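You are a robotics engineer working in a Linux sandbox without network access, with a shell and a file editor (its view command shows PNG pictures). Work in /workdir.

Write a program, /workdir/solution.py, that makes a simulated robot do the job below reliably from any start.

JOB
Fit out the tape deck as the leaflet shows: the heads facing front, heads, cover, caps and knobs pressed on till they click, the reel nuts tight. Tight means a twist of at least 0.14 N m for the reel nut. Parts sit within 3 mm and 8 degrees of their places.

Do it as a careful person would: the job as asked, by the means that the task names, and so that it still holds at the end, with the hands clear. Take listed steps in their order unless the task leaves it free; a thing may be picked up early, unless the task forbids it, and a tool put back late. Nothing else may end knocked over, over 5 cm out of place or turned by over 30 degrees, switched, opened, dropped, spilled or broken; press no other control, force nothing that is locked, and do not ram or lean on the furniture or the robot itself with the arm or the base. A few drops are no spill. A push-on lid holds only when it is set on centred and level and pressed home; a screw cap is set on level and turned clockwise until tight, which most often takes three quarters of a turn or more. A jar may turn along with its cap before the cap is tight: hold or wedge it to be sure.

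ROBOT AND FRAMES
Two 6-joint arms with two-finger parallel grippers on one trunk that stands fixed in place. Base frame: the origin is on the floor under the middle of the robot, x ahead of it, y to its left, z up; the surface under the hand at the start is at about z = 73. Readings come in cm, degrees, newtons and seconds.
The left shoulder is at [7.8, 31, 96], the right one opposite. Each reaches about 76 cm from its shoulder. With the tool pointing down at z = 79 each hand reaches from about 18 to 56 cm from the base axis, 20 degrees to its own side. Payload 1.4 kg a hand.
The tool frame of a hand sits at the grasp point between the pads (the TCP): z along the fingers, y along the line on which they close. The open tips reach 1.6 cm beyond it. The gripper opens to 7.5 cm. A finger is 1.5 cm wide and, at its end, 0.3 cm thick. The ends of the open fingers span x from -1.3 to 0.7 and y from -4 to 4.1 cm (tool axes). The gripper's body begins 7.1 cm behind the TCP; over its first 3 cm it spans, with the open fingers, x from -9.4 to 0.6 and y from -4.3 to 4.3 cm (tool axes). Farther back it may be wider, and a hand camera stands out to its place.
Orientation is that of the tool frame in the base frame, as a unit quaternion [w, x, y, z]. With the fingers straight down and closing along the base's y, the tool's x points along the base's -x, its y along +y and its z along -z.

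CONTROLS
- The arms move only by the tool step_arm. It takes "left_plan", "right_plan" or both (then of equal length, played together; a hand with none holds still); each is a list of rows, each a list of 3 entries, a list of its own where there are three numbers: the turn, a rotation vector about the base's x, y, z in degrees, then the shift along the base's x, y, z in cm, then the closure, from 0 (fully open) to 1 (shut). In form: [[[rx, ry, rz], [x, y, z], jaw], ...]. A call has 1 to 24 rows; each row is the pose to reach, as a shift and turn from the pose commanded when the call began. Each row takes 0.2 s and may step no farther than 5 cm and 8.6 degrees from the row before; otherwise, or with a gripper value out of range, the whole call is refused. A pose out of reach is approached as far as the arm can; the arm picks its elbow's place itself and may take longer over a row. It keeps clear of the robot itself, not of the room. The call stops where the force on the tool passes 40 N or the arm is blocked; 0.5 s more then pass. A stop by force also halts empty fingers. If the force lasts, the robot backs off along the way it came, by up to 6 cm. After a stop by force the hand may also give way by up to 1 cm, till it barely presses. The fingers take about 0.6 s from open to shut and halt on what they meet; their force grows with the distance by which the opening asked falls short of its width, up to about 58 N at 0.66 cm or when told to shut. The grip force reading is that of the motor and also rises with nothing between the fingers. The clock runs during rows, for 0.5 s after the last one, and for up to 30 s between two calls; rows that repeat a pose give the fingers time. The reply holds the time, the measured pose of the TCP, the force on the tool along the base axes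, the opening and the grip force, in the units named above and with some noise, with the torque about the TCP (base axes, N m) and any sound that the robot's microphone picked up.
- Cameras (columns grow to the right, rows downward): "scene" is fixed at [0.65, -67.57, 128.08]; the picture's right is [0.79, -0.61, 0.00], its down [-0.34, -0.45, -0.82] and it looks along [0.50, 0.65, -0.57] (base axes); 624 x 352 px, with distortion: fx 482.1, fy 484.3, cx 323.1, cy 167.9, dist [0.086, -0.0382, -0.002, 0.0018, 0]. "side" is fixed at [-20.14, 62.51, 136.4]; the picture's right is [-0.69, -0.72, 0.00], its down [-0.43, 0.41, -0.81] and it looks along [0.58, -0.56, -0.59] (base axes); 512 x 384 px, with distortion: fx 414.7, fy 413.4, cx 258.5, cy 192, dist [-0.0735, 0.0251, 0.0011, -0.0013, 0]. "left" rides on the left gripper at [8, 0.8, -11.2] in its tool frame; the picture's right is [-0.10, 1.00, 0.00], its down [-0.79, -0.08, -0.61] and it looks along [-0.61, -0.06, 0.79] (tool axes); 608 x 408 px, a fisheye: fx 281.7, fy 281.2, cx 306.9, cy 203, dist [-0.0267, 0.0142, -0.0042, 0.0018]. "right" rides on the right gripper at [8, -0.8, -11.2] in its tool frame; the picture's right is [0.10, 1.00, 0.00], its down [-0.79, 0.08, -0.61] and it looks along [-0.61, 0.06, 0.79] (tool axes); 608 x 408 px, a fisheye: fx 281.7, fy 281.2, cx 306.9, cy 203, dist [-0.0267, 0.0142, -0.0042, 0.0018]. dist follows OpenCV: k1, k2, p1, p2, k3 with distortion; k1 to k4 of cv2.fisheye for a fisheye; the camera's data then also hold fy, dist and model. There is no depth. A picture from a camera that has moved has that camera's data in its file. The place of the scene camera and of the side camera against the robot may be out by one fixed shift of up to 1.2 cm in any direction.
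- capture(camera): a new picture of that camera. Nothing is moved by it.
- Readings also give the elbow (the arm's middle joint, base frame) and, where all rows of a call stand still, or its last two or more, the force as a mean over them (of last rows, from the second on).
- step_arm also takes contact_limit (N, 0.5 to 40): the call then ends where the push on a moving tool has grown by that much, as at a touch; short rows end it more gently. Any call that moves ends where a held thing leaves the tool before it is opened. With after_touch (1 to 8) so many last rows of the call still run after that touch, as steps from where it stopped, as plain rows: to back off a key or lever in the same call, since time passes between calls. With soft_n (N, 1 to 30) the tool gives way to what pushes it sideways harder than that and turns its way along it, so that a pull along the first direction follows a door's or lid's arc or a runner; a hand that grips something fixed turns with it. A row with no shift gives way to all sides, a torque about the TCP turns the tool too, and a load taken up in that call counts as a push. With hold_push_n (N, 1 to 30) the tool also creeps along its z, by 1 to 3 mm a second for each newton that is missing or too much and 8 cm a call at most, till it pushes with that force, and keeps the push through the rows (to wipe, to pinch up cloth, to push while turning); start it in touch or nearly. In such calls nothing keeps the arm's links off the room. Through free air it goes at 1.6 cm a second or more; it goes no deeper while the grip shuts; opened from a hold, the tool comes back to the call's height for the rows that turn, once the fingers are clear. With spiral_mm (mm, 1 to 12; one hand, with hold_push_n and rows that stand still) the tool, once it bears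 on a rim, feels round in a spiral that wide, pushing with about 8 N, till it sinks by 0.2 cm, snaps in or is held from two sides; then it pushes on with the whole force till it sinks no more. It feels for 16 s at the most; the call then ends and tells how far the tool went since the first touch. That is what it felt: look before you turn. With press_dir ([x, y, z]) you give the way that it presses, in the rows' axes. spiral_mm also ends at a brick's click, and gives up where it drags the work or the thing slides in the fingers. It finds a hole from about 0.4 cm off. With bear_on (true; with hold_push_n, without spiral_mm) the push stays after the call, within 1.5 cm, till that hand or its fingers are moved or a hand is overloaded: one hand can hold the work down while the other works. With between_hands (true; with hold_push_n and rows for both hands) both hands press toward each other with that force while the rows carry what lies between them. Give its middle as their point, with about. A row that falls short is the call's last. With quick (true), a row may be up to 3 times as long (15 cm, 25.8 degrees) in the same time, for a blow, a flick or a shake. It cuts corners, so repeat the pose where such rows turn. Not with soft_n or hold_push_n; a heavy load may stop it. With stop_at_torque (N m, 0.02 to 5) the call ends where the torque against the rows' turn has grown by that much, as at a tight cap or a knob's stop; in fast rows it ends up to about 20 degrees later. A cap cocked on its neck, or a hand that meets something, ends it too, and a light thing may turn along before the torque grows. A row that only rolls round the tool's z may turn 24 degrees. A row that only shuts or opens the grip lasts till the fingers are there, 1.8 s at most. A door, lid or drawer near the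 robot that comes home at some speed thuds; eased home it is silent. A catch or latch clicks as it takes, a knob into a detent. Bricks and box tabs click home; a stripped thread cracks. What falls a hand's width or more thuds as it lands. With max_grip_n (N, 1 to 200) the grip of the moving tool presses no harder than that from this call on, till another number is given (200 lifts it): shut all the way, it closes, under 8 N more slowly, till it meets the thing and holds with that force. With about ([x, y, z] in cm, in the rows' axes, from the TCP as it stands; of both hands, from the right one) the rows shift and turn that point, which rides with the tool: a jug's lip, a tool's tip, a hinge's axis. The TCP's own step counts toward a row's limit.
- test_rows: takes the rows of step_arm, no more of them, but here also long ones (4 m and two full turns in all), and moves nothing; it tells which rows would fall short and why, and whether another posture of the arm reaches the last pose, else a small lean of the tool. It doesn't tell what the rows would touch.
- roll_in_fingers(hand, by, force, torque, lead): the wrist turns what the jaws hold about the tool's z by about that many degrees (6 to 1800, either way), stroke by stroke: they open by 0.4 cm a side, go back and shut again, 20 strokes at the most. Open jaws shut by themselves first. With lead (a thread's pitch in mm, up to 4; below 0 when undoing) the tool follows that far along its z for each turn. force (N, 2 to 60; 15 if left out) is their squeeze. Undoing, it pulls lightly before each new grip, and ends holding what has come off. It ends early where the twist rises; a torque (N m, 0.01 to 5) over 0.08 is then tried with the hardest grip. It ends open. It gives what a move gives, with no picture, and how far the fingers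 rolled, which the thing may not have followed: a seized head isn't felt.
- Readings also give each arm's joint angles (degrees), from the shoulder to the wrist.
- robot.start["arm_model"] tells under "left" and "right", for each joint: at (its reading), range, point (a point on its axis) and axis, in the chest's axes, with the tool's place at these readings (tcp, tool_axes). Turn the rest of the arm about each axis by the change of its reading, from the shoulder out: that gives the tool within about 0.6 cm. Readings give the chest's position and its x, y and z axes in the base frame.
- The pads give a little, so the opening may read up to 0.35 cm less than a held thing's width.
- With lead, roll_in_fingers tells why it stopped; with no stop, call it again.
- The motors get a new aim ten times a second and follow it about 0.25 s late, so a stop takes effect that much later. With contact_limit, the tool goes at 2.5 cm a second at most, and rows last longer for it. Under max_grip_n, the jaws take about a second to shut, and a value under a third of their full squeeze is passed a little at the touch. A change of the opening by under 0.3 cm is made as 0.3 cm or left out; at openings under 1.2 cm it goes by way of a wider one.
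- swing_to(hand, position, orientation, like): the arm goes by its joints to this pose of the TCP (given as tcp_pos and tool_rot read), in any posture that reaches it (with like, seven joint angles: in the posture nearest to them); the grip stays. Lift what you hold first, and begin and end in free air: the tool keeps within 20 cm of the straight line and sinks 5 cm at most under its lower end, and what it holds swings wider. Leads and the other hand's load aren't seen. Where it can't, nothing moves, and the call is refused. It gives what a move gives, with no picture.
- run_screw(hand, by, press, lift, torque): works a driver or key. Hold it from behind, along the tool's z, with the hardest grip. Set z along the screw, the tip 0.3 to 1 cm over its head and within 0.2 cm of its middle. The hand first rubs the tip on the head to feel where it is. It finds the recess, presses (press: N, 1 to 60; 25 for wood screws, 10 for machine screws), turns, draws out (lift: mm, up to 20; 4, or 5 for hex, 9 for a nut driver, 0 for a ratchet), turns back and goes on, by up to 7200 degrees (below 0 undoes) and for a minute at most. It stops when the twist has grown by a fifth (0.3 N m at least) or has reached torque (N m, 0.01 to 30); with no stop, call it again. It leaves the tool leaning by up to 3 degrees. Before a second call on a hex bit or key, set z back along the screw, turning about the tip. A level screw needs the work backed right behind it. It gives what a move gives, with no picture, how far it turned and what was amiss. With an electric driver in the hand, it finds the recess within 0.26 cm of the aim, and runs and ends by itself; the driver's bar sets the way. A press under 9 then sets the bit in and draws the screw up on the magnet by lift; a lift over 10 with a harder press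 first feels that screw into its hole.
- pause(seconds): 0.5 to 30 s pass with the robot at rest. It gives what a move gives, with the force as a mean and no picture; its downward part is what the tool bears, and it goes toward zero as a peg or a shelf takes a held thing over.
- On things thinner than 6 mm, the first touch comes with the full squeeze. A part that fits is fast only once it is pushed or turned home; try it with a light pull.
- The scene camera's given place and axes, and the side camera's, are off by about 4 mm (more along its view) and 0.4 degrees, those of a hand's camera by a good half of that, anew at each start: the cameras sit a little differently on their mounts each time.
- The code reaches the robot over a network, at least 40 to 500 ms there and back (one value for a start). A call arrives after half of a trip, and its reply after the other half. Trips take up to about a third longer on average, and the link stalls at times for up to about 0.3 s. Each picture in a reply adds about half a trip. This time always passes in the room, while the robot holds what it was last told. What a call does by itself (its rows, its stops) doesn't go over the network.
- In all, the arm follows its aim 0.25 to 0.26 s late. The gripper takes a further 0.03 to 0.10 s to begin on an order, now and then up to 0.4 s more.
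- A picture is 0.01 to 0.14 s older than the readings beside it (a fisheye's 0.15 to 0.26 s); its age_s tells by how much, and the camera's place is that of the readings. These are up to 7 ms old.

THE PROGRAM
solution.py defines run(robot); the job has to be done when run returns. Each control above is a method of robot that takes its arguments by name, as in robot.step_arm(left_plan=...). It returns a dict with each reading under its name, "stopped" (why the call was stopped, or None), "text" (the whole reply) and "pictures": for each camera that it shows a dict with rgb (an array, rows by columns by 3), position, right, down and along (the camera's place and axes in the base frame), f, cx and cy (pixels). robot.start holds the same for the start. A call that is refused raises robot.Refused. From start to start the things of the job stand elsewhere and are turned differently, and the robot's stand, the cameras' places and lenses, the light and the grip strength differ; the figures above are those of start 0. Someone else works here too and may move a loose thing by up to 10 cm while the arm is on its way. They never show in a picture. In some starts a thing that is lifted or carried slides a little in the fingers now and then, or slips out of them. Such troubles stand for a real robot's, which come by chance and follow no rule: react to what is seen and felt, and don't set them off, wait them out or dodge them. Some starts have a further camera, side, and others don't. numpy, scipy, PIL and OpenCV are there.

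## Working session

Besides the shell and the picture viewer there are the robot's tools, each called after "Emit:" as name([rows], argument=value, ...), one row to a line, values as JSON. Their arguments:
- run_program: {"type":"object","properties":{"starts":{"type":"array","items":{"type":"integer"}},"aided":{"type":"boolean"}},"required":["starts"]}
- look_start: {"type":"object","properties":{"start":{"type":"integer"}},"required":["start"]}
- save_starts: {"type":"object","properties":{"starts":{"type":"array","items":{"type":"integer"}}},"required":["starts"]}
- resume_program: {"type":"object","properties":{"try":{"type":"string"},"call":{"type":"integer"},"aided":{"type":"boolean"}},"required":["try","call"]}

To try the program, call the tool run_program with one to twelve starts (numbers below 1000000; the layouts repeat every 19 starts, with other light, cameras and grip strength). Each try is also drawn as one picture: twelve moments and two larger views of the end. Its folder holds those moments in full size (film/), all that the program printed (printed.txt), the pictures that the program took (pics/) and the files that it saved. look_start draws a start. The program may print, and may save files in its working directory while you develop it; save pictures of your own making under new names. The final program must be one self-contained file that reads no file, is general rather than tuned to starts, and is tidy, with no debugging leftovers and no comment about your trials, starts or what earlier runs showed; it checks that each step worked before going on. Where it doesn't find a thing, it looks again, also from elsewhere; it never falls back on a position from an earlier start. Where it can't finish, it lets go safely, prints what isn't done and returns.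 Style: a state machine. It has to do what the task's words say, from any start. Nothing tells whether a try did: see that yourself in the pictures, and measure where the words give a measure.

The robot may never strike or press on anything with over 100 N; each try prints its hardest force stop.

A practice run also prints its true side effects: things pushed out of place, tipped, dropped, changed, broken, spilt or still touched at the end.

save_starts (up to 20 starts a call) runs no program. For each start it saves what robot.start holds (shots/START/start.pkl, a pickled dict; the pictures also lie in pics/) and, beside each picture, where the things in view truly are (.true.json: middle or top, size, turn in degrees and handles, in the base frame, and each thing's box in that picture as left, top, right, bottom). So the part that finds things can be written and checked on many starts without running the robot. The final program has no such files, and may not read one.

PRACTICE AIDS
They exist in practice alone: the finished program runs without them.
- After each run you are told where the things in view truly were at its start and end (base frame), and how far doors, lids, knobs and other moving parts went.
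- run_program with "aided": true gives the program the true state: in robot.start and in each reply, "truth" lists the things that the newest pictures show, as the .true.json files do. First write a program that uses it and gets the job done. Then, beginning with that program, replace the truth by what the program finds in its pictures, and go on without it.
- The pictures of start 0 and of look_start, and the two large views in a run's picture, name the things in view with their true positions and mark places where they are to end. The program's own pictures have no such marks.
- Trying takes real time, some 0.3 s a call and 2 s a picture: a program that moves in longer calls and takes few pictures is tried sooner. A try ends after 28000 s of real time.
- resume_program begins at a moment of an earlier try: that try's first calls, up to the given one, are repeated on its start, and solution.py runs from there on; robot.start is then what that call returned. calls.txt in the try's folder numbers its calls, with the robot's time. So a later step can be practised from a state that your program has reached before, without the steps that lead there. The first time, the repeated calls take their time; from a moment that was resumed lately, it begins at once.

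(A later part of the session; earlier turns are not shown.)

```bash
cd /workdir; cat src/a_geometry.py src/b_shapes.py src/c_kinematics.py
```

```text
import copy
import functools
import itertools
import math
from dataclasses import dataclass, field

import cv2
import numpy as np
from scipy.spatial import ConvexHull
from scipy.spatial.transform import Rotation

# Lengths are in cm and angles in degrees unless a name says otherwise; poses are 4 x 4 matrices.

# ---------------------------------------------------------------------------------------------- geometry

EX, EY, EZ = np.eye(3)


def unit(v):
    return v / (np.linalg.norm(v, axis=-1, keepdims=True) + 1e-12)


def rotation(vector):
    """The rotation matrix of a rotation vector in radians."""
    return cv2.Rodrigues(np.array(vector, float))[0]


def turn(axis, degrees):
    return rotation(np.asarray(axis, float) * math.radians(degrees))


def rotation_vector(matrix):
    return Rotation.from_matrix(matrix).as_rotvec()


def angle_between(a, b):
    return math.degrees(math.acos(np.clip(unit(a) @ unit(b), -1, 1)))


def align(a, b):
    """The least rotation that takes the direction a to b."""
    return turn(unit(np.cross(a, b)), angle_between(a, b))


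def heading(v):
    return math.degrees(math.atan2(v[1], v[0]))


def wrap(degrees):
    return (degrees + 180) % 360 - 180


def pose(position=(0, 0, 0), axes=None):
    t = np.eye(4)
    t[:3, 3] = position
    if axes is not None:
        t[:3, :3] = axes
    return t


def inverse(t):
    return pose(-t[:3, :3].T @ t[:3, 3], t[:3, :3].T)


def apply(t, points):
    return np.asarray(points, float) @ t[:3, :3].T + t[:3, 3]


def moved(t, shift=(0, 0, 0), spin=(0, 0, 0), about=None):
    """The pose t, turned by spin (radians, world axes) about a point or its own origin, then shifted."""
    about = t[:3, 3] if about is None else np.asarray(about, float)
    r = rotation(spin)
    return pose(r @ (t[:3, 3] - about) + about + shift, r @ t[:3, :3])


def difference(a, b):
    """The shift and the rotation vector (radians) that take the pose b to a."""
    return np.r_[a[:3, 3] - b[:3, 3], rotation_vector(a[:3, :3] @ b[:3, :3].T)]


def square_axes(columns):
    u, _, v = np.linalg.svd(np.array(columns, float).T)
    return u @ v


def spread(low, high, step):
    """Evenly spaced values from low to high, about a step apart."""
    return np.linspace(low, high, max(2, int(round(abs(high - low) / step)) + 1))


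def grid(*axes):
    """All combinations of the values along the axes, as an array whose last index picks the axis."""
    return np.stack(np.meshgrid(*axes, indexing='ij'), axis=-1)


# ---------------------------------------------------------------------------------------------- shapes

class Solid:
    """A convex body, given by its corners."""

    def __init__(self, corners):
        self.corners = np.reshape(corners, (-1, 3)).astype(float)
        planes = np.unique(ConvexHull(self.corners).equations.round(5), axis=0)
        self.normals, self.offsets = planes[:, :3], planes[:, 3]


def segment(a, b, step):
    """Points along a straight edge, each with the edge's direction: an array of rows of six."""
    a, b = np.array(a, float), np.array(b, float)
    count = max(1, int(round(np.linalg.norm(b - a) / step)))
    points = a + np.outer((np.arange(count) + 0.5) / count, b - a)
    return np.c_[points, np.tile(unit(b - a), (count, 1))]


def circle(radius, z, step, x=0.0, y=0.0):
    a = np.linspace(0, 2 * np.pi, max(12, int(2 * np.pi * radius / step)), endpoint=False)
    return np.c_[x + radius * np.cos(a), y + radius * np.sin(a), z + 0 * a, -np.sin(a), np.cos(a), 0 * a]


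def rectangle(x0, x1, y0, y1, z, step):
    corners = [(x0, y0, z), (x1, y0, z), (x1, y1, z), (x0, y1, z)]
    return np.vstack([segment(a, b, step) for a, b in zip(corners, corners[1:] + corners[:1])])


def placed(t, edges):
    """Edge points and their directions, carried along by a pose."""
    return np.c_[apply(t, edges[:, :3]), edges[:, 3:6] @ t[:3, :3].T, edges[:, 6:]]


def block(x0, x1, y0, y1, z0, z1):
    return Solid(grid((x0, x1), (y0, y1), (z0, z1)))


def drum(radius, z0, z1, x=0.0, y=0.0):
    return Solid([circle(radius, z, radius * 0.39, x, y)[:, :3] for z in (z0, z1)])


class Body:
    """A union of convex solids, with points spread over its skin."""

    def __init__(self, solids, skin):
        self.solids = solids
        corners = np.vstack([s.corners for s in solids])
        self.skin = np.vstack([corners, skin])
        self.low, self.high = corners.min(0), corners.max(0)
        self.centre = (self.low + self.high) / 2
        self.radius = np.linalg.norm(corners - self.centre, axis=1).max()
        self.normals, self.offsets = np.vstack([s.normals for s in solids]), np.concatenate([s.offsets for s in solids])
        self.firsts = np.cumsum([0] + [len(s.offsets) for s in solids[:-1]])

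    def hides(self, eye, points, margin):
        """Whether the body, grown by a margin, stands between the eye and each point."""
        slope = (points - eye) @ self.normals.T + 1e-9
        crossing = (margin - self.normals @ eye - self.offsets) / slope
        entry = np.maximum.reduceat(np.where(slope < 0, crossing, 0), self.firsts, axis=1)
        leaving = np.minimum.reduceat(np.where(slope > 0, crossing, 1), self.firsts, axis=1)
        return (entry < leaving.clip(max=1)).any(1)

    def distances(self, points):
        """How far each point lies outside each solid (a lower bound); below zero inside."""
        return np.maximum.reduceat(points @ self.normals.T + self.offsets, self.firsts, axis=1)


class Shape(Body):
    """A thing made of upright drums (radius, bottom, top[, x, y]) and blocks (ranges of x, y and z)."""

    def __init__(self, drums=(), blocks=(), rings=(), step=0.25):
        self.drums = [(*d, 0.0, 0.0)[:5] for d in drums]
        self.step = step
        edges = [circle(r, z, step, x, y) for r, z0, z1, x, y in self.drums for z in (z0, z1)]
        for x0, x1, y0, y1, z0, z1 in blocks:
            edges += [rectangle(x0, x1, y0, y1, z, step) for z in (z0, z1)]
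            edges += [segment((x, y, z0), (x, y, z1), step) for x in (x0, x1) for y in (y0, y1)]
        waists = [circle(r, z, 0.5, x, y) for r, z0, z1, x, y in self.drums for z in spread(z0, z1, 0.6)[1:-1]]
        super().__init__([drum(*d) for d in self.drums] + [block(*b) for b in blocks], np.vstack(edges + waists)[::2, :3])
        self.edges = np.vstack(edges + [circle(r, z, step) for r, z in rings])

    def outline(self, eye):
        """The edges and flanks that show from an eye point (all in the shape's own frame)."""
        edges = [self.edges]
        for radius, z0, z1, x, y in self.drums:
            toward = np.array([eye[0] - x, eye[1] - y, 0.0])
            if np.linalg.norm(toward) > 2 * radius:
                angle = math.degrees(math.acos(radius / np.linalg.norm(toward)))
                for side in (-1, 1):
                    foot = (x, y, 0) + radius * turn(EZ, side * angle) @ unit(toward)
                    edges.append(segment(foot + z0 * EZ, foot + z1 * EZ, self.step))
        edges = np.vstack(edges)
        return edges[~self.hides(eye, edges[:, :3], -0.02)]


# ---------------------------------------------------------------------------------------------- kinematics

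JOINTS = [0, 1, 3, 4, 5, 6]  # the readings hold a seventh, fixed joint
LINK_MASSES = np.array([1.2, 1.0, 0.4, 0.35, 0.8])  # kg; rough, they only shape the sag


def turns(axis, angles):
    """Rotation matrices about one axis, for an array of angles in radians."""
    return Rotation.from_rotvec(np.outer(angles, axis)).as_matrix()


def signed_angles(a, b, axis):
    """The angles (radians) about an axis that take the directions a to b."""
    return np.arctan2(np.cross(a, b) @ axis, np.sum(a * b, axis=-1) - (a @ axis) * (b @ axis))


class Kinematics:
    """The arm as its motors know it. Joint angles are in radians."""

    def __init__(self, model, chest):
        self.rest = np.radians(np.array(model['at'])[JOINTS])
        self.limits = np.radians(np.array(model['range'])[JOINTS])
        self.points = apply(chest, np.array(model['point'])[JOINTS])
        self.axes = unit(np.array(model['axis'])[JOINTS] @ chest[:3, :3].T)
        self.tool = chest @ pose(model['tcp'], square_axes(model['tool_axes']))
        self.wrist = self.points[5] + self.axes[5] * ((self.points[4] - self.points[5]) @ self.axes[5])

    def forward(self, q):
        """The tool's pose, and a point on and the direction of each joint's axis."""
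        t, points, axes = np.eye(4), [], []
        for point, axis, angle in zip(self.points, self.axes, q - self.rest):
            points.append(apply(t, point))
            axes.append(t[:3, :3] @ axis)
            r = rotation(axis * angle)
            t = t @ pose(point - r @ point, r)
        return t @ self.tool, np.array(points), np.array(axes)

    def solve(self, poses, offsets=0.0):
        """Joint angles (less offsets) for an array of tool poses, and how many degrees each keeps from the arm's limits."""
        poses = np.reshape(poses, (-1, 4, 4))
        (up, pitch, _, _, yaw, roll), (base, shoulder, elbow, forearm_end, _, _) = self.axes, self.points
        change = poses[:, :3, :3] @ self.tool[:3, :3].T
        wrist = poses[:, :3, 3] + change @ (self.wrist - self.tool[:3, 3])
        q1 = signed_angles(self.wrist - base, wrist - base, up)
        back = turns(up, -q1)
        wrist, change = base + np.einsum('nij,nj->ni', back, wrist - base), back @ change
        pointing = change @ roll
        q5 = (np.arcsin(np.clip(pointing @ pitch, -1, 1)) - np.arcsin(roll @ pitch)) * np.sign(np.cross(yaw, roll) @ pitch)
        yawed = turns(yaw, q5)
        lean = signed_angles(yawed @ roll, pointing, pitch)
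        leaned = turns(pitch, lean)
        q6 = signed_angles(yaw, np.einsum('nji,nj->ni', leaned @ yawed, change @ yaw), roll)
        span = wrist - leaned @ (self.wrist - forearm_end) - shoulder
        upper, fore = elbow - shoulder, forearm_end - elbow
        bend = (np.sum(span ** 2, axis=1) - upper @ upper - fore @ fore) / (2 * np.linalg.norm(upper) * np.linalg.norm(fore))
        bend_at_rest = signed_angles(upper, fore, pitch)
        q3 = np.sign(bend_at_rest) * np.arccos(np.clip(bend, -1, 1)) - bend_at_rest
        q2 = signed_angles(upper + turns(pitch, q3) @ fore, span, pitch)
        q = self.rest + np.c_[q1, q2, q3, lean - q2 - q3, q5, q6] - offsets
        q[:, 3:] = (q[:, 3:] - self.limits[3:].mean(1) + np.pi) % (2 * np.pi) - np.pi + self.limits[3:].mean(1)
        room = np.degrees(np.minimum(q - self.limits[:, 0], self.limits[:, 1] - q))
        room[:, 2] = (room[:, 2] - 15) / 2 - 100 * np.maximum(bend - 1, 0)
        return q, room.min(1)

    def gravity(self, tool, points, axes):
        """The torque (N m) of the arm's weight about each joint."""
        centres = np.array([points[1:3].mean(0), points[2:4].mean(0), points[3:5].mean(0), points[5],
                            apply(tool, (-3.5, 0, -10))])
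        moments = np.cross(centres[None] - points[:, None], -EZ) * LINK_MASSES[:, None] * 0.0981
        return np.einsum('jkc,jc,jk->j', moments, axes, np.triu(np.ones((6, 6)))[:, 1:])
```

```bash
cd /workdir; cat src/d_pictures.py src/e_scene.py
```

```text
# ---------------------------------------------------------------------------------------------- pictures

def sample(image, pixels):
    """An image's values at fractional pixels, given in an array of any shape."""
    flat = np.reshape(pixels, (-1, 2)).astype(np.float32)
    padded = np.vstack([flat, np.zeros((-len(flat) % 1024 + 1024, 2), np.float32)]).reshape(-1, 1024, 2)
    values = cv2.remap(image, padded, None, cv2.INTER_LINEAR).reshape(-1, *image.shape[2:])
    return values[:len(flat)].reshape(pixels.shape[:-1] + image.shape[2:])


class View:
    """A hand camera's picture, with the poses of the camera and the hand."""

    def __init__(self, picture, camera, tool, hand):
        self.camera, self.tool, self.hand = camera, tool, hand
        self.focal = np.array([picture['f'], picture['fy']])
        self.middle = np.array([picture['cx'], picture['cy']])
        self.lens = np.r_[picture['dist'][3::-1], 1.0]
        rgb = np.asarray(picture['rgb'])
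        self.colour = cv2.GaussianBlur(rgb.astype(np.float32), (0, 0), 0.6)
        rows, columns = np.nonzero(cv2.blur(rgb.max(2), (5, 5)) > 25)
        rim = np.percentile(np.hypot(columns - self.middle[0], rows - self.middle[1]), 99.95)
        lit = np.zeros(rgb.shape[:2], np.uint8)
        cv2.circle(lit, tuple(int(c) for c in self.middle), int(rim) - 3, 1, -1)
        self.lit = cv2.erode(lit, np.ones((7, 7), np.uint8), borderValue=0)
        self.grains, self.white = {}, np.zeros(3)

    @property
    def eye(self):
        return self.camera[:3, 3]

    def in_hand(self):
        """The same view with the tool's frame for its world."""
        view = copy.copy(self)
        view.camera, view.tool = inverse(self.tool) @ self.camera, np.eye(4)
        return view

    def pixels(self, points):
        x = (points - self.eye) @ self.camera[:3, :3]
        off_axis = np.hypot(x[..., 0], x[..., 1]) + 1e-9
        angle = np.arctan2(off_axis, x[..., 2])
        return x[..., :2] * (angle * np.polyval(self.lens, np.minimum(angle, 1.5) ** 2) / off_axis)[..., None] * self.focal + self.middle

    def rays(self, pixels):
        m = (pixels - self.middle) / self.focal
        bent = np.linalg.norm(m, axis=-1, keepdims=True) + 1e-9
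        angle = bent
        for _ in range(5):
            angle = bent / np.polyval(self.lens, np.minimum(angle, 1.5) ** 2)
        return np.concatenate([m * np.sin(angle) / bent, np.cos(angle)], axis=-1) @ self.camera[:3, :3].T

    def shows(self, points, things=(), margin=0.12):
        """Which points lie in the picture, hidden neither by the hand nor by one of the things."""
        shown = sample(self.lit, self.pixels(points)) > 0
        bodies = [(self.hand, self.tool, margin)] + [(t.shape, t.pose, -0.03) for t in things]
        for shape, at, grown in bodies:
            back = inverse(at)
            eye, local = apply(back, self.eye), apply(back, points)
            rays = unit(local - eye)
            near = shown & (np.linalg.norm(np.cross(rays, shape.centre - eye), axis=1) < shape.radius + margin)
            if near.any():
                shown[near] = ~shape.hides(eye, local[near], grown)
        return shown

    def tints(self, points):
        """The colours at points, against the mat's."""
        return np.log(sample(self.colour, self.pixels(points)) + 10) @ TINTS.T - self.white

    def crossings(self, edges):
        """Where edges lie in the picture, and their directions there."""
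        pixels = self.pixels(edges[:, :3])
        return pixels, unit(self.pixels(edges[:, :3] + 0.02 * edges[:, 3:6]) - pixels)

    def match(self, edges, reach):
        """Looks across each edge, so many pixels to either side, for its true place in the picture.

        Rows of six look for any change of colour. Rows of ten also name the mix of red, green and blue that is
        higher on the edge's left, and whether it is a thin line. Returns the normals of the planes through the
        eye in which the edges were found, and a weight for each, which is zero where there was none.
        """
        pixels, along = self.crossings(edges)
        across = np.c_[along[:, 1], -along[:, 0]]
        steps = np.arange(-reach - 2.5, reach + 2.6, 0.5)
        line = pixels[:, None] + steps[:, None] * across[:, None]
        profile = sum(sample(self.colour, line + a * along[:, None]) for a in (-1, 0, 1)) / 3
        brightness = profile.mean((1, 2))[:, None] + 25
        if edges.shape[1] == 6:
            response = np.linalg.norm(profile[:, 6:-2] - profile[:, 2:-6], axis=2) / 1.7
        else:
            p = np.einsum('nkc,nc->nk', profile, edges[:, 6:9])
            response = np.where(edges[:, 9:] > 0, 1.4 * (2 * p[:, 4:-4] - p[:, :-8] - p[:, 8:]), p[:, 6:-2] - p[:, 2:-6])
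        before, here, after = (response[:, k:k + response.shape[1] - 2] / brightness for k in range(3))
        steps = steps[5:-5]
        peaks = np.where((here >= before) & (here >= after) & (here > 0.05), np.minimum(here, 0.3) + 0.1 * here, 0)
        best = np.arange(len(edges)), np.argmax(peaks * np.exp(-0.5 * (steps / reach) ** 2), axis=1)
        shift = steps[best[1]] + 0.25 * (before - after)[best] / np.minimum((before - 2 * here + after)[best], -1e-6)
        found = pixels + shift.clip(-reach - 1, reach + 1)[:, None] * across
        return unit(np.cross(self.rays(found), edges[:, 3:6])), np.minimum(1, peaks[best] / 0.15)

    def misfit(self, points, normals):
        """How many pixels points lie off their planes, and how that changes per cm of their motion."""
        offset = points - self.eye
        slope = normals * (self.focal[0] / np.linalg.norm(offset, axis=1))[:, None]
        return np.sum(slope * offset, axis=1), slope

    def grain(self, blur):
        """The direction of the picture's edges as a field of doubled angles, of length 0 (no edge) to 1."""
        if blur not in self.grains:
            image = np.sqrt(cv2.GaussianBlur(self.colour, (0, 0), 0.5) + 10)
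            gx, gy = (cv2.Sobel(image, -1, *d, scale=1 / 8) for d in ((1, 0), (0, 1)))
            xx, yy, xy = (gx * gx).mean(2), (gy * gy).mean(2), (gx * gy).mean(2)
            doubled = np.dstack([yy - xx, -2 * xy]) / (xx + yy + 0.15 ** 2)[..., None]
            self.grains[blur] = cv2.GaussianBlur(doubled, (0, 0), blur) if blur else doubled
        return self.grains[blur]

    def support(self, edges, shifts, blur):
        """How well the picture bears out edges, summed over them, for each of several shifts of the whole."""
        pixels, along = self.crossings(edges)
        middle = edges[:, :3].mean(0)
        pixels = pixels + (self.pixels(middle + shifts) - self.pixels(middle))[:, None]
        doubled = np.c_[along[:, 0] ** 2 - along[:, 1] ** 2, 2 * along[:, 0] * along[:, 1]]
        return np.einsum('snc,nc->s', sample(self.grain(blur), pixels), doubled)


def robust_weights(misfit, scale):
    return 1 / (1 + (misfit / scale) ** 2) ** 2 / scale ** 2


def seen_edges(shape, at, view, things):
    edges = placed(at, shape.outline(apply(inverse(at), view.eye)))
    return edges[view.shows(edges[:, :3], things)]


def support(shape, at, views, things=(), shifts=np.zeros((1, 3)), blur=0):
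    """How well the views bear out a shape at a pose (0 to 1), for each shift. What is barely in sight gets little."""
    total, count = np.zeros(len(shifts)), 0
    for view in views:
        edges = seen_edges(shape, at, view, things)
        if len(edges):
            total += view.support(edges, shifts, blur)
            count += len(edges)
    return total / (count + 15)


def refine(shape, at, views, freedom, things=(), reaches=(2.5, 1.5, 1.5), expected=None):
    """Fits a shape's pose to its edges in the views.

    The columns of freedom are the ways in which the pose may differ from the expected one: shifts and spins about
    the shape's middle, each of the size that is to be reckoned with.
    """
    expected = at if expected is None else expected
    pivot = apply(expected, shape.centre)

    def pose_at(amounts):
        motion = freedom @ amounts
        return moved(expected, motion[:3], motion[3:], pivot)

    amounts = np.linalg.pinv(freedom) @ np.r_[apply(at, shape.centre) - pivot, difference(at, expected)[3:]]
    for reach in reaches:
        at, matches = pose_at(amounts), []
        for view in views:
            edges = seen_edges(shape, at, view, things)
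            if len(edges):
                matches.append((view, apply(inverse(at), edges[:, :3]), *view.match(edges, reach)))
        for scale in np.geomspace(max(0.5, reach / 2), 0.5, 4):
            at, information, pull = pose_at(amounts), np.eye(len(amounts)), -amounts
            for view, own, normals, weights in matches:
                points = apply(at, own)
                misfit, slope = view.misfit(points, normals)
                jacobian = np.c_[slope, np.cross(points - apply(at, shape.centre), slope)] @ freedom
                weighted = jacobian.T * weights * robust_weights(misfit, scale) * 0.25
                information, pull = information + weighted @ jacobian, pull - weighted @ misfit
            amounts = amounts + np.linalg.solve(information, pull)
    return pose_at(amounts)


def freedom_of(shifts=(), spins=()):
    """The matrix for refine from shifts (cm) and spins (rotation vectors in degrees)."""
    return np.array([np.r_[s, 0, 0, 0] for s in shifts] + [np.r_[0, 0, 0, np.radians(s)] for s in spins]).T


# ---------------------------------------------------------------------------------------------- the things

# The world frame lies in the middle of the mat's top: x to the robot's right, y away from it, z up.
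# The deck's frame lies in the middle of its plate: x to the right as seen from its front, y to its back.

MAT_HEIGHT = 73.9  # roughly, in the robot's base frame
MAT_INNER, MAT_OUTER = (42.38, 14.85), (42.92, 15.43)
TABLE_Z, PLATE_Z = -0.9, 5.0
TABLE_X, TABLE_Y = (-50.3, 52.0), (-19.5, 40.0)
PLATE = (17.0, 12.49)

SLOTS = [(-3.4, -5.2), (0.0, -5.2), (3.4, -5.2)]
CAPSTAN, PINCH_POST, GUIDE_POSTS = (9.4, -4.6), (9.4, -7.2), [(-14.0, -4.5), (14.2, -4.5)]
KNOB_POSTS = [(-5.0, -10.2), (-9.5, -10.2), (-14.0, -10.2)]
SPINDLES = [(-8.5, 5.0), (8.5, 5.0)]
POSTS = [(CAPSTAN, 2.2), (PINCH_POST, 3.2)] + [(p, 3.2) for p in GUIDE_POSTS] + [(p, 1.5) for p in KNOB_POSTS]

DECK = Shape(drums=[d for p, top in POSTS for d in ((0.65, 0, 0.4, *p), (0.3, 0.4, top, *p))]
             + [d for p in SPINDLES for d in ((1.2, 0, 0.3, *p), (0.38, 0.3, 4.7, *p))]
             + [(0.25, 0, 1.8, x, -5.2) for x in (-6, 6)],
             blocks=[(-17.6, 17.6, -13.1, 13.1, -5, -0.05), (-5.05, 5.05, -6.2, -4.2, 0, 0.79),
                     (-0.7, 5.3, -11.5, -10.1, 0, 0.6)], step=0.5)
MAT = Shape(blocks=[(-MAT_OUTER[0], MAT_OUTER[0], -MAT_OUTER[1], MAT_OUTER[1], TABLE_Z, 0)], step=1.0)
HOLDER = Shape(blocks=[(-1.2, 1.2, -0.8, 0.8, 0, 1.0)])
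STAND = Shape([(2.4, 0, 3.2), (0.35, 3.2, 4.2)], step=0.6)
HEAD = Shape(drums=[(0.93, 0.15, 1.8, 0, -0.26)], blocks=[(-0.98, 0.98, -0.78, 0.78, 0, 1.96), (-0.6, 0.6, -0.2, 0.2, -0.65, 0)])
COVER = Shape(blocks=[(-6.68, 6.68, -1.59, 1.59, 3.0, 3.29), (-6.68, 6.68, 1.3, 1.59, 0, 3.0),
                      (-6.68, -5.3, -1.59, 1.3, 0, 3.0), (5.3, 6.68, -1.59, 1.3, 0, 3.0)], step=0.5)
SLEEVE = Shape([(0.66, 0, 2.2)], rings=[(0.32, 2.2)])
PINCH_ROLLER = Shape([(1.49, 0.1, 1.6)], rings=[(0.66, 1.6), (0.31, 1.6)])
GUIDE_ROLLER = Shape([(1.17, 0, 0.15), (0.87, 0.15, 1.45), (1.17, 1.45, 1.6)], rings=[(0.33, 0), (0.33, 1.6)])
CAP = Shape([(0.78, 0, 1.53)])
KNOB = Shape([(1.09, 0, 1.64)])
REEL_TABLE = Shape([(1.2, 0, 1.0), (2.7, 1.0, 1.6)], rings=[(0.42, 1.6)])
REEL = Shape([(6.3, 0, 0.1), (2.2, 0.1, 1.1), (6.3, 1.1, 1.2)], rings=[(2.16, 1.2), (0.42, 1.2)], step=0.6)
NUT = Shape([(1.07, 0, 0.5), (1.47, 0.5, 1.7)], rings=[(0.42, 1.7)])


# Colours as brightness, warmth and greenness against the mat's (logarithmic), each with its spread
TINTS = np.array([[1 / 3, 1 / 3, 1 / 3], [0.5, 0, -0.5], [-0.25, 0.5, -0.25]])
BLACK, CHROME = ((-0.4, 0.08, 0.01), (0.28, 0.08, 0.05)), ((0.55, 0.08, 0.0), (0.45, 0.11, 0.05))
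RED, GREEN = ((0.0, 0.55, -0.22), (0.45, 0.2, 0.09)), ((-0.2, -0.04, 0.31), (0.45, 0.12, 0.12))
BLUE, CREAM = ((0.1, -0.33, -0.05), (0.4, 0.14, 0.06)), ((0.58, 0.17, 0.03), (0.3, 0.08, 0.05))
AMBER, BRASS = ((0.2, 0.57, 0.15), (0.45, 0.13, 0.06)), ((-0.2, 0.48, 0.13), (0.5, 0.17, 0.07))
ORANGE, WOOD = ((0.15, 0.8, 0.1), (0.4, 0.16, 0.08)), ((0.35, 0.38, 0.05), (0.4, 0.11, 0.06))
SILVER, TAPE = ((0.5, 0.17, 0.02), (0.3, 0.09, 0.05)), ((-0.3, 0.4, -0.02), (0.35, 0.12, 0.06))
GREY_BLACK, SHADE = ((-0.28, 0.06, 0.01), (0.25, 0.07, 0.05)), ((-0.6, 0.1, 0.0), (0.5, 0.4, 0.15))
FLOOR_TINTS = {TABLE_Z: (0.1, 0.05, 0.09), 0.0: (0, 0, 0), PLATE_Z: (0.92, 0.12, 0.03)}


def painted(colour, *points):
    """Spots on a thing's surface: rows of a place, the colour there and that colour's spread."""
    points = np.vstack([np.reshape(p, (-1, np.shape(p)[-1]))[:, :3] for p in points])
    return np.c_[points, np.tile(np.ravel(colour), (len(points), 1))]


def rings_of(colour, *rings):
    return painted(colour, *[circle(radius, z, 2.0) for radius, z in rings])


def head_spots(colour):
    return np.vstack([painted(colour, grid((-0.6, 0, 0.6), (-0.4, 0.5), (0, 1.96)), grid((-0.98, 0.98), (-0.4, 0.4), (0.4, 1.0, 1.6)),
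                              grid((-0.6, 0, 0.6), (0.78,), (0.4, 1.6))),
                      painted(CHROME, grid((-0.3, 0.3), (-1.15,), (0.5, 1.0, 1.5))),
                      painted(BRASS, grid((-0.3, 0.3), (-0.2, 0.2), (-0.4,)), grid((-0.6, 0.6), (0,), (-0.4,)))])


@dataclass(eq=False)
class Kind:
    """A sort of part: its shape, the colours on it, how many there are and the ways in which it can lie."""
    name: str
    shape: Shape
    spots: np.ndarray
    count: int
    undersides: tuple  # the directions that may point down, the usual one first
    round: bool = True
    reversible: bool = False
    stand: Shape = None  # what it may be kept on
    stand_height: float = 0.0


ENDS_OR_SIDE = (-EZ, EZ, EX)
HEADS = [Kind(f'{name} head', HEAD, head_spots(colour), 1, (EX, -EX, EY, EZ, -EY), round=False, stand=HOLDER, stand_height=1.0)
         for name, colour in (('erase', GREY_BLACK), ('record', RED), ('play', GREEN))]
SLEEVES = Kind('capstan sleeve', SLEEVE, rings_of(BRASS, (0.5, 0), (0.66, 0.6), (0.66, 1.6), (0.5, 2.2)), 1, (-EZ, EX), reversible=True)
PINCH_ROLLERS = Kind('pinch roller', PINCH_ROLLER, np.vstack([rings_of(BLACK, (1.1, 0.1), (1.49, 0.8), (1.1, 1.6)),
                                                              rings_of(BRASS, (0.5, 0.1), (0.5, 1.6))]), 1, (-EZ, EX), reversible=True)
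GUIDE_ROLLERS = Kind('guide roller', GUIDE_ROLLER, np.vstack([rings_of(CHROME, (0.8, 0), (0.87, 0.8), (0.8, 1.6)),
                                                              rings_of(SHADE, (0.1, 0), (0.1, 1.6))[::2]]), 2, (-EZ, EX), reversible=True)
CAPS = Kind('cap', CAP, np.vstack([rings_of(BLUE, (0.55, 0), (0.78, 0.8), (0.55, 1.53), (0.1, 1.53)), rings_of(SHADE, (0.1, 0))]), 3, ENDS_OR_SIDE)
KNOBS = Kind('knob', KNOB, np.vstack([rings_of(CREAM, (0.75, 0), (1.09, 0.8), (0.75, 1.64), (0.1, 1.64)), rings_of(SHADE, (0.1, 0))]), 3, ENDS_OR_SIDE)
COVERS = Kind('cover', COVER, painted(ORANGE, grid(spread(-6, 6, 2), (-1, 1), (3.0, 3.29)), grid(spread(-6, 6, 2), (1.3, 1.59), (1.5,)),
                                      grid((-6, 6), (-1.59,), (0.7, 1.5, 2.3))), 1, (-EZ, EZ, EY, -EY), round=False)
REEL_TABLES = Kind('reel table', REEL_TABLE, rings_of(BLACK, (0.9, 0), (2.2, 1.0), (1.2, 1.6), (2.2, 1.6)), 2, (-EZ, EZ, unit(np.array([1, 0, -1.5]))))
REELS = Kind('reel', REEL, rings_of(SILVER, (2.6, 0), (5.8, 0), (2.6, 1.2), (5.8, 1.2)), 2, (-EZ,), reversible=True, stand=STAND, stand_height=3.2)
NUTS = Kind('reel nut', NUT, rings_of(AMBER, (0.75, 0), (1.47, 1.1), (1.0, 1.7)), 2, ENDS_OR_SIDE)
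HOLDERS = Kind('holder', HOLDER, painted(WOOD, grid((-0.95, 0, 0.95), (-0.55, 0.55), (1.0,)), grid((-0.6, 0.6), (-0.8, 0.8), (0.5,))), 3, (-EZ,), round=False)
KINDS = [REELS, COVERS, REEL_TABLES, NUTS, CAPS, PINCH_ROLLERS, KNOBS, *HEADS[::-1], SLEEVES, GUIDE_ROLLERS, HOLDERS]  # the plainest first


@dataclass(eq=False)
class Thing:
    name: str
    shape: Body
    pose: np.ndarray
    kind: Kind = None

    @property
    def centre(self):
        return apply(self.pose, self.shape.centre)


def marked(edges, mix, thin=False):
    """Edges with what View.match needs to tell them from others."""
    return np.c_[edges, np.tile([*mix, thin], (len(edges), 1))]


def mat_marks():
    (x, y), (outer_x, outer_y), bright = MAT_INNER, MAT_OUTER, np.ones(3) / 3
    lines = [segment((4.928 * k, -14, 0), (4.928 * k, 14, 0), 1.5) for k in range(-8, 9)]
    lines += [segment((-42, 4.812 * k, 0), (42, 4.812 * k, 0), 1.5) for k in range(-2, 3)]
    return (marked(rectangle(-x, x, -y, y, 0, 0.7), (-0.8, -0.2, 0.3)),
            marked(rectangle(-outer_x, outer_x, -outer_y, outer_y, 0, 0.7), (1, -0.5, 0)),
            marked(np.vstack(lines), bright, thin=True))


def deck_marks():
    (x, y), bright = PLATE, np.ones(3) / 3
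    marks = [marked(rectangle(-x, x, -y, y, 0, 0.55), bright), marked(segment((-16, -3, 0), (16, -3, 0), 1), bright)]
    marks += [marked(circle(6.58, 0, 0.8, *p), -bright, thin=True) for p in SPINDLES]
    marks += [marked(circle(1.19, 0.15, 0.6, *p), -bright) for p in SPINDLES]
    for (x, y), ink in zip(SLOTS, (-bright, (0, -0.6, -0.4), (-1, 0, 0))):
        marks.append(marked(rectangle(x - 1.51, x + 1.51, -8.41, -7.38, 0, 0.35), ink))
        marks.append(marked(rectangle(x - 0.63, x + 0.63, y - 0.23, y + 0.23, 0.8, 0.35), -bright))
    return np.vstack(marks)


MAT_RIM, MAT_EDGE, MAT_LINES = mat_marks()
DECK_MARKS = deck_marks()


# ---------------------------------------------------------------------------------------------- the hand

FULL_OPENING = 7.5
TIP = np.array([0.1, 0.0, 1.5])  # between the ends of the fingers, in the tool's frame
# A finger's cross-sections: z, the far end of its x range, and its inner and outer face beyond the opening's edge
FINGER = [(1.55, -0.45, 0.0, 0.3), (-1.2, -2.9, 0.08, 0.8), (-5.1, -6.4, 0.25, 2.45), (-7.1, -9.4, 0.25, 2.5)]
FINGER_NEAR = 0.7
FINGER_EDGES = [((-1.19, -0.02, 0.7), (-4.14, 0.16, -2.6)), ((0.68, 2.44, -5.1), (0.66, 1.13, -1.9)),
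                ((0.68, 0.74, -0.9), (0.7, 0.39, 1.0)), ((0.6, 0.06, 1.42), (0.6, 0.24, 1.42))]


def ridges(solid, step):
    """Points along all lines between a solid's corners, which include its edges."""
    return np.vstack([segment(a, b, step)[:, :3] for a, b in itertools.combinations(solid.corners, 2)])


def hand_at(opening, camera=False):
    """The fingers and the gripper's body in the tool's frame, if wanted with the motor and the camera on its stalk."""
    return hand_body(round(opening * 20) / 20, camera)


@functools.cache
def hand_body(opening, camera):
    def section(side, z, far, inner, outer):
        return grid((far, FINGER_NEAR), side * (opening / 2 + np.array([inner, outer])), (z,))

    solids = [Solid([section(side, *a), section(side, *b)]) for a, b in zip(FINGER, FINGER[1:]) for side in (-1, 1)]
    skin = np.vstack([ridges(s, 2.0) for s in solids])
    solids.append(block(-9.4, 0.7, -4.3, 4.3, -10.1, -6.3))
    if camera:
        solids += [drum(3.2, -20, -10.1, -4.4), block(-2, 7.5, -1.3, 1.3, -13.4, -11.9), block(7.4, 10.2, -2.0, 2.0, -13.7, -11.4)]
    return Body(solids, skin)


def finger_edges(opening):
    return np.vstack([segment(*(np.array(ends) + EY * opening / 2) * (1, side, 1), 0.15)
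                      for ends in FINGER_EDGES for side in (-1, 1)])
```

```bash
cd /workdir; cat src/f_calibration.py src/g_arm.py
```

```text
# ---------------------------------------------------------------------------------------------- calibration

DEGREE = math.radians(1)
LEVERS = np.array([1, 1, 1, 20, 20, 20])  # make a camera's shifts and spins comparable


def cross_matrix(v):
    return np.cross(np.eye(3), v)


class Calibration:
    """Where hand and camera truly are in the world, learnt from pictures of the mat and the deck.

    The errors are the joints' offsets, their give under the arm's weight, and a shift and spin of the arm's foot.
    """

    USUAL = np.r_[np.zeros(6), np.array([0, 0.05, 0.2, 0.3, 0.9, 0]) * DEGREE, np.zeros(6)]
    DOUBT = np.r_[np.array([1.5, 1.5, 1.5, 2, 1.5, 4, 0.01, 0.06, 0.15, 0.3, 0.6, 0.01]) * DEGREE,
                  2, 2, 0.8, DEGREE, DEGREE, 4 * DEGREE]
    SCATTER = np.diag(np.repeat([0.05, 0.1 * DEGREE], 3) ** 2)  # what the errors don't explain of a camera's pose

    def __init__(self, kinematics, mount):
        self.kinematics, self.mount = kinematics, mount
        self.restart(np.eye(4))

    def restart(self, stand):
        """Forgets all, and takes a rough pose of the base frame in the world."""
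        self.stand, self.errors, self.covariance = stand, self.USUAL.copy(), np.diag(self.DOUBT ** 2)
        self.sightings, self.last = [], None

    def base(self):
        return moved(self.stand, self.errors[12:15], self.errors[15:], apply(self.stand, self.kinematics.points[0]))

    def model(self, q, load):
        """The tool's pose, and how the camera's changes with the errors."""
        base = self.base()
        tool, points, axes = self.kinematics.forward(q + self.errors[:6] + self.errors[6:12] * load)
        tool, points, axes = base @ tool, apply(base, points), axes @ base[:3, :3].T
        eye = apply(tool, self.mount[:3, 3])
        joints = np.vstack([np.cross(axes, eye - points).T, axes.T])
        foot = np.block([[np.eye(3), cross_matrix(points[0] - eye)], [np.zeros((3, 3)), np.eye(3)]])
        return tool, np.hstack([joints, joints * load, foot])

    def load(self, q):
        return self.kinematics.gravity(*self.kinematics.forward(q))

    def remainder(self, tool):
        """What the last picture showed beyond the model, as far as it still holds at this pose."""
        if self.last is None:
            return np.zeros(6)
        change = difference(tool, self.last[0])
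        return self.last[1] * math.exp(-np.sum(change[:3] ** 2) / 15 ** 2 - np.sum(change[3:] ** 2) / (30 * DEGREE) ** 2)

    def tool(self, reading):
        """The tool's true pose for a pose that the motors tell."""
        q = self.kinematics.solve(reading)[0][0]
        tool = self.model(q, self.load(q))[0]
        return moved(tool, *np.split(self.remainder(tool), 2))

    def joints(self, tools):
        """About the joint angles that the motors tell at these true poses, and the room to their limits."""
        return self.kinematics.solve(inverse(self.base()) @ tools, self.errors[:6] + self.errors[6:12] * (0, 10, 5, 1, 0, 0))

    def reading(self, tool):
        """The pose that the motors tell when the tool is truly at this one."""
        wanted = moved(tool, *np.split(-self.remainder(tool), 2))
        reading = inverse(self.base()) @ wanted
        for _ in range(3):
            q = self.kinematics.solve(reading)[0][0]
            exact = self.base() @ self.kinematics.forward(q + self.errors[:6] + self.errors[6:12] * self.load(q))[0]
            reading = self.kinematics.forward(q)[0] @ inverse(exact) @ wanted
        return reading

    def doubt(self, reading):
        """The covariance of the camera's pose."""
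        q = self.kinematics.solve(reading)[0][0]
        jacobian = self.model(q, self.load(q))[1]
        return jacobian @ self.covariance @ jacobian.T + self.SCATTER

    def learn(self, reading, camera, information):
        q = self.kinematics.solve(reading)[0][0]
        weight = information @ np.linalg.inv(np.eye(6) + self.SCATTER @ information)
        self.sightings = self.sightings[:8] + self.sightings[8:][-40:] + [(q, self.load(q), camera, weight)]
        for _ in range(3 if len(self.sightings) < 8 else 1):
            total, pull = np.diag(self.DOUBT ** -2), (self.USUAL - self.errors) / self.DOUBT ** 2
            for angles, load, seen, weight in self.sightings:
                tool, jacobian = self.model(angles, load)
                miss = difference(seen, tool @ self.mount)
                trust = 1.0 if len(self.sightings) < 8 else min(1.0, 30 / (miss @ weight @ miss + 1e-9))
                total, pull = total + trust * jacobian.T @ weight @ jacobian, pull + trust * jacobian.T @ weight @ miss
            self.covariance = np.linalg.inv(total)
            self.errors = self.errors + self.covariance @ pull
        self.correct(reading, camera)

    def correct(self, reading, camera):
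        """Notes what the model misses of a camera pose that a picture showed."""
        q = self.kinematics.solve(reading)[0][0]
        tool = self.model(q, self.load(q))[0]
        self.last = tool, difference(camera @ inverse(self.mount), tool)


def fit_mount(view, mount, opening):
    """The camera's pose in the tool's frame, from where the open fingers show, and the share of their edges found."""
    edges, own = finger_edges(opening), view.in_hand()
    own.camera = mount
    shifts = grid(*[spread(-0.4, 0.4, 0.08)] * 3).reshape(-1, 3)
    scores = sum(own.support(part, shifts, 1.0) for part in np.array_split(edges, 12))
    motion = np.r_[-shifts[np.argmax(scores)], 0, 0, 0]
    stiffness = np.diag(np.repeat([0.2, 0.15 * DEGREE], 3) ** -2.0)
    for reach in (3, 2, 1.5, 1.5):
        own.camera = moved(mount, motion[:3], motion[3:])
        normals, weights = own.match(edges, reach)
        misfit, slope = own.misfit(edges[:, :3], normals)
        jacobian = -np.c_[slope, np.cross(edges[:, :3] - own.eye, slope)]
        weighted = jacobian.T * weights * robust_weights(misfit, reach / 2) * 0.25
        motion = motion - np.linalg.solve(weighted @ jacobian + stiffness, weighted @ misfit + stiffness @ motion)
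    return moved(mount, motion[:3], motion[3:]), np.mean((weights > 0.3) & (abs(misfit) < 0.7))


@dataclass
class Fix:
    """A camera's pose as a picture shows it, with the deck's place on the mat."""
    camera: np.ndarray
    information: np.ndarray
    deck: np.ndarray
    deck_doubt: np.ndarray
    on_mat: np.ndarray  # of the bold marks in sight: how many were found, and how many there are
    on_deck: np.ndarray

    @property
    def found(self):
        return self.on_mat[0] + self.on_deck[0]

    def sound(self):
        return self.found > 30 and self.found > 0.45 * self.on_mat[1] + 0.8 * self.on_deck[1]


def locate(view, doubt, things, deck_at, deck_doubt, with_mat=True, start=np.zeros(6)):
    """Fits the camera's pose, from a start beside the expected one, and the deck's x, y and heading to their marks."""
    view, expected = copy.copy(view), view.camera
    marks = placed(deck_at, DECK_MARKS)
    if with_mat:
        facing_away = np.sum((view.eye - MAT_EDGE[:, :3]) * np.cross(MAT_EDGE[:, 3:6], EZ), axis=1) < -1
        marks = np.vstack([marks, MAT_RIM, MAT_LINES, MAT_EDGE[facing_away]])
    of_deck = np.arange(len(marks)) < len(DECK_MARKS)
    range_ = np.linalg.norm(marks[:, :3] - view.eye, axis=1)
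    keep = (range_ < 55) & (view.eye[2] - marks[:, 2] > 0.1 * range_) & view.shows(marks[:, :3], things, 0.2)
    marks, of_deck, range_ = marks[keep], of_deck[keep], range_[keep]
    bold = marks[:, 9] == 0
    stiffness = np.zeros((9, 9))
    stiffness[:6, :6], stiffness[6:, 6:] = np.linalg.inv(doubt), np.linalg.inv(deck_doubt)
    spread_cm = math.sqrt(np.trace(doubt[:3, :3]) + (np.trace(deck_doubt[:2, :2]) if of_deck.any() else 0))
    reach = np.clip(2.5 * view.focal[0] * (spread_cm / 22 + math.sqrt(np.trace(doubt[3:, 3:]))), 3, 16)
    motion, information, good = np.r_[start, 0, 0, 0], np.zeros((9, 9)), np.zeros(len(marks), bool)
    view.camera = moved(expected, start[:3], start[3:])

    def deck_motion():
        return moved(deck_at, (*motion[6:8], 0), motion[8] * EZ) @ inverse(deck_at)

    for reach in np.r_[np.geomspace(reach, 2, 2 + int(math.log2(reach / 2) * 1.5)), 1.5] if bold.sum() > 10 else ():
        used = np.ones(len(marks), bool) if reach < 5 else bold
        now = np.where(of_deck[:, None], placed(deck_motion(), marks), marks)
        normals, weights = view.match(now[used], reach)
        for scale in np.geomspace(max(0.5, reach / 2), max(0.5, reach / 6), 4):
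            points = np.where(of_deck[:, None], apply(deck_motion(), marks[:, :3]), marks[:, :3])[used]
            misfit, slope = view.misfit(points, normals)
            by_deck = np.c_[slope[:, :2], np.cross(points - deck_at[:3, 3], slope)[:, 2]] * of_deck[used, None]
            jacobian = np.c_[-slope, -np.cross(points - view.eye, slope), by_deck]
            weighted = jacobian.T * weights * robust_weights(misfit, scale) * 0.15
            information = weighted @ jacobian
            motion = motion - np.linalg.solve(information + stiffness, weighted @ misfit + stiffness @ motion)
            turned = moved(expected, motion[:3], motion[3:6])
            normals, view.camera = normals @ view.camera[:3, :3] @ turned[:3, :3].T, turned
        good[used] = (weights > 0.3) & (abs(misfit) < 0.8)
    shared = information[:6, 6:] @ np.linalg.solve(information[6:, 6:] + stiffness[6:, 6:], information[6:, :6])
    return Fix(view.camera, information[:6, :6] - shared, deck_motion() @ deck_at, np.linalg.inv(information + stiffness)[6:, 6:],
               *(np.array([(good & bold & of).sum(), (bold & of).sum()]) for of in (~of_deck, of_deck)))


def locate_surely(view, doubt, things, deck_at, deck_doubt):
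    """Like locate; while too few marks are found, it tries again with more doubt and from other likely poses."""
    fix = locate(view, doubt, things, deck_at, deck_doubt)
    doubt, deck_doubt = 4 * doubt + np.diag(0.2 / LEVERS) ** 2, deck_doubt + np.diag([0.15, 0.15, 0.3 * DEGREE]) ** 2
    sizes, ways = np.linalg.eigh(doubt * np.outer(LEVERS, LEVERS))
    for step in [np.zeros(6)] + [f * math.sqrt(sizes[k]) * ways[:, k] / LEVERS for k in (5, 4, 3) for f in (0.8, -0.8)]:
        if fix.found > 0.75 * fix.on_mat[1] + 0.9 * fix.on_deck[1]:
            break
        other = locate(view, doubt, things, deck_at, deck_doubt, start=step if step.any() else difference(fix.camera, view.camera))
        fix = other if other.found > 1.03 * fix.found else fix
    return fix


def find_rectangles(feature, xs, ys, half, band):
    """Poses of rectangles that have much of a feature inside and little just outside, the best ones first."""
    step = xs[1] - xs[0]
    pad = int((math.hypot(*half) + band) / step) + 2
    feature = np.pad(feature, pad, constant_values=np.nan).astype(np.float32)
    outline = rectangle(-half[0], half[0], -half[1], half[1], 0, 2.0)
    outward = band * np.cross(outline[:, 3:], EZ)
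    inside = grid(spread(1 - half[0], half[0] - 1, 4), spread(1 - half[1], half[1] - 1, 4), (0,)).reshape(-1, 3)

    def at(points, angle):
        cells = np.round(points @ turn(EZ, angle).T / step).astype(int) + pad
        return np.array([feature[i:i + len(xs), j:j + len(ys)] for i, j, _ in cells])

    found = []
    for angle in range(0, 180, 3):
        score = np.nansum(at(outline[:, :3] - outward, angle) - at(outline[:, :3] + outward, angle), axis=0)
        score = cv2.GaussianBlur(score + np.nansum(at(inside, angle) - 0.7, axis=0), (0, 0), 0.7 * band / step)
        i, j = np.unravel_index(np.argmax(score), score.shape)
        found.append((score[i, j], pose((xs[i], ys[j], 0), turn(EZ, angle))))
    return [at for _, at in sorted(found, key=lambda f: -f[0])]


def find_deck(view, doubt):
    """Finds the deck, whose plate is a bright rectangle, in a view whose world is the base frame."""
    xs, ys = np.arange(20, 76, 0.7), np.arange(-45, 45, 0.7)
    points = grid(xs, ys, (MAT_HEIGHT + PLATE_Z,)).reshape(-1, 3)
    brightness = np.where(view.shows(points, margin=0.5), np.log(sample(view.colour, view.pixels(points)).mean(1) + 8), np.nan)
    bright = np.clip((brightness - np.nanpercentile(brightness, 95) + 0.75) / 0.3, 0, 1).reshape(len(xs), len(ys))
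    rectangles = find_rectangles(bright, xs, ys, PLATE, 1.2)[:4]
    for shift, rough, flip in itertools.product([0 * EX, EX, -EX, EY, -EY], rectangles, (0, 180)):
        at = pose((0, 0, MAT_HEIGHT + PLATE_Z)) @ rough @ pose(1.5 * shift, turn(EZ, flip))
        fix = locate(view, doubt, [Thing('deck', DECK, at)], at, 1e-8 * np.eye(3), with_mat=False)
        if fix.on_deck[0] > max(150, 0.85 * fix.on_deck[1]):
            return fix
    return None


def find_mat(view, deck_at):
    """The pose of the mat under the deck, by its pale rim, in a view whose world is the base frame."""
    rim = rectangle(*(np.outer(np.add(MAT_INNER, MAT_OUTER) / 2, (-1, 1)).ravel()), 0, 2.0)
    across = 0.8 * np.cross(rim[:, 3:], EZ)
    shifts = grid(spread(-3.2, 3.2, 0.25), spread(-2, 2, 0.2), (0,)).reshape(-1, 3) @ turn(EZ, 90)
    red, choices = np.log(view.colour[..., 0] + 8), []
    for angle in spread(-104, -76, 0.4):
        at = pose(deck_at[:3, 3] - PLATE_Z * EZ, turn(EZ, angle))
        shown = view.shows(apply(at, rim[:, :3]), [Thing('deck', DECK, deck_at)], 0.5)
        inner, middle, outer = (sample(red, view.pixels(apply(at, (rim[:, :3] + k * across)[shown]) + shifts[:, None])) for k in (-1, 0, 1))
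        scores = np.clip(middle - np.maximum(inner, outer), -0.1, 0.6).sum(1)
        choices.append((scores.max() - 0.3 * np.linalg.norm(shifts[np.argmax(scores)]), pose(shifts[np.argmax(scores)]) @ at))
    return max(choices, key=lambda choice: choice[0])[1]


# ---------------------------------------------------------------------------------------------- the arms

ROW_SHIFT, ROW_TURN, MOST_ROWS = 4.6, 8.0, 24


def rows_for(way):
    return max(np.linalg.norm(way[:3]) / ROW_SHIFT, np.linalg.norm(way[3:]) / DEGREE / ROW_TURN)


def camera_pose(picture):
    return pose(picture['position'], square_axes([picture['right'], picture['down'], picture['along']]))


def hand_axes(direction, tilt):
    """The tool's axes with the fingers closing level and pointing down, but tilted toward a heading."""
    return turn(EZ, direction) @ turn(EY, -tilt) @ np.diag([-1.0, 1.0, -1.0])


def tip_at(point, axes):
    return pose(point - axes @ TIP, axes)


class Arm:
    """One arm with its camera. It takes and gives true poses in the world."""

    def __init__(self, robot, side, bench):
        start = robot.start
        self.robot, self.side, self.bench = robot, side, bench
        self.closure = 0.0
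        self.note(start)
        self.aim = self.reading
        kinematics = Kinematics(start['arm_model'][side], pose(start['chest position'], square_axes(start['chest axes'])))
        self.calibration = Calibration(kinematics, inverse(self.reading) @ camera_pose(start['pictures'][side]))

    def note(self, reply):
        w, x, y, z = reply[f'{self.side}_tool_rot']
        self.reading = pose(reply[f'{self.side}_tcp_pos'], Rotation.from_quat([x, y, z, w]).as_matrix())
        self.opening, self.reply = reply[f'{self.side}_gripper_width'], reply

    @property
    def tool(self):
        return self.calibration.tool(self.reading)

    def play(self, rows, **options):
        """Plays rows of shifts and rotation vectors (radians) in the base frame."""
        plan = [[np.degrees(row[3:]).round(3).tolist(), row[:3].round(3).tolist(), float(self.closure)] for row in rows]
        self.note(self.robot.step_arm(**{f'{self.side}_plan': plan}, **options))
        return self.reply

    def follow(self, path, origin, **options):
        """Plays a path of readings, in as few calls as may be, as rows that count from an origin."""
        while path:
            rows = np.array([difference(p, origin) for p in path[:MOST_ROWS]])
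            jumps = np.nonzero(np.linalg.norm(np.diff(rows[:, 3:], axis=0), axis=1) > 8.5 * DEGREE)[0]
            count = jumps[0] + 1 if len(jumps) else len(rows)
            reply = self.play(rows[:count], **options)
            if reply['stopped'] or 'out of reach' in reply['text']:
                self.aim = self.reading
                return False
            self.aim = origin = path[count - 1]
            path = path[count:]
        return True

    def move(self, *tools, pace=1.0, steady=False, **options):
        """Moves in straight lines through true poses.

        The rows count from where the arm reads, which makes up for its lag; if steady, from where it last aimed.
        """
        path = [self.aim if steady else self.reading]
        for reading in map(self.calibration.reading, tools):
            way, last = difference(reading, path[-1]), path[-1]
            count = math.ceil(max(rows_for(way), 0.01) / pace)
            path += [moved(last, *np.split(way * (k + 1) / count, 2)) for k in range(count)]
        return self.follow(path[1:], path[0], **options)

    def swing(self, *tools, **options):
        """Moves through true poses with each joint turning evenly between them, so that none meets its end."""
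        kinematics = self.calibration.kinematics
        corners = kinematics.solve([self.reading] + [self.calibration.reading(t) for t in tools])[0]
        path = []
        for a, b in zip(corners, corners[1:]):
            fine = [kinematics.forward(a + (b - a) * f)[0] for f in np.linspace(0, 1, 17)]
            cost = np.cumsum([0] + [rows_for(difference(q, p)) + 1e-6 for p, q in zip(fine, fine[1:])])
            shares = np.interp(np.linspace(0, cost[-1], math.ceil(cost[-1] * 1.03) + 1)[1:], cost, np.linspace(0, 1, 17))
            path += [kinematics.forward(a + (b - a) * f)[0] for f in shares]
        return self.follow(path, self.reading, **options)

    def settle(self, tool, tolerance=0.1, tries=3, about=TIP):
        """Corrects what the soft joints leave over, as measured at a point in the tool's frame."""
        for _ in range(tries):
            now = self.tool
            if np.linalg.norm(apply(now, about) - apply(tool, about)) < tolerance and np.linalg.norm(difference(now, tool)[3:]) < 1.5 * DEGREE:
                break
            self.move(tool)

    def open_to(self, opening, **options):
        self.closure = float(np.clip(1 - opening / FULL_OPENING, 0, 1))
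        self.play([np.zeros(6)], **options)

    def direction(self, way):
        """A true direction as the rows must name it."""
        tool = self.tool
        return unit(self.calibration.reading(moved(tool, way))[:3, 3] - self.calibration.reading(tool)[:3, 3]).round(4).tolist()

    def picture(self):
        """A view from where the camera is believed to be."""
        tool = self.tool
        return View(self.robot.capture(camera=self.side)['pictures'][self.side], tool @ self.calibration.mount, tool, hand_at(self.opening))

    def look(self, held=()):
        """A view, put in its place by the marks on mat and deck if it shows enough of them."""
        view, bench, calibration = self.picture(), self.bench, self.calibration
        fix = locate_surely(view, calibration.doubt(self.reading), bench.things + list(held), bench.deck.pose, bench.deck_doubt)
        view.placed, view.fix = fix.sound(), fix
        if view.placed:
            view.camera, view.tool = fix.camera, fix.camera @ inverse(calibration.mount)
            bench.deck.pose, bench.deck_doubt = fix.deck, fix.deck_doubt + DECK_DRIFT
            calibration.learn(self.reading, fix.camera, fix.information)
        return view

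    def find_bearings(self):
        """Finds the camera's mount, the deck and, for the first arm, the mat, from where the open hand is."""
        bench, calibration = self.bench, self.calibration
        calibration.restart(np.eye(4))
        view = self.picture()
        mount, share = fit_mount(view, calibration.mount, self.opening)
        if share > 0.7:
            calibration.mount, view.camera = mount, view.tool @ mount
        fix = find_deck(view, calibration.doubt(self.reading))
        if fix is None:
            return False
        if bench.deck is None:
            view.camera, view.tool = fix.camera, fix.camera @ inverse(calibration.mount)
            bench.deck = Thing('deck', DECK, inverse(find_mat(view, fix.deck)) @ fix.deck)
        stand = bench.deck.pose @ inverse(fix.deck)
        turned = np.kron(np.eye(2), stand[:3, :3])
        calibration.restart(stand)
        calibration.learn(self.reading, stand @ fix.camera, turned @ fix.information @ turned.T)
        return True


DECK_DRIFT = np.diag([0.02, 0.02, 0.03 * DEGREE]) ** 2


class Bench:
    """What is known of the things on the table."""

    def __init__(self):
        self.deck, self.deck_doubt = None, np.diag([0.2, 0.2, 0.5 * DEGREE]) ** 2
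        self.parts = []

    @property
    def things(self):
        return [self.deck] + self.parts
```

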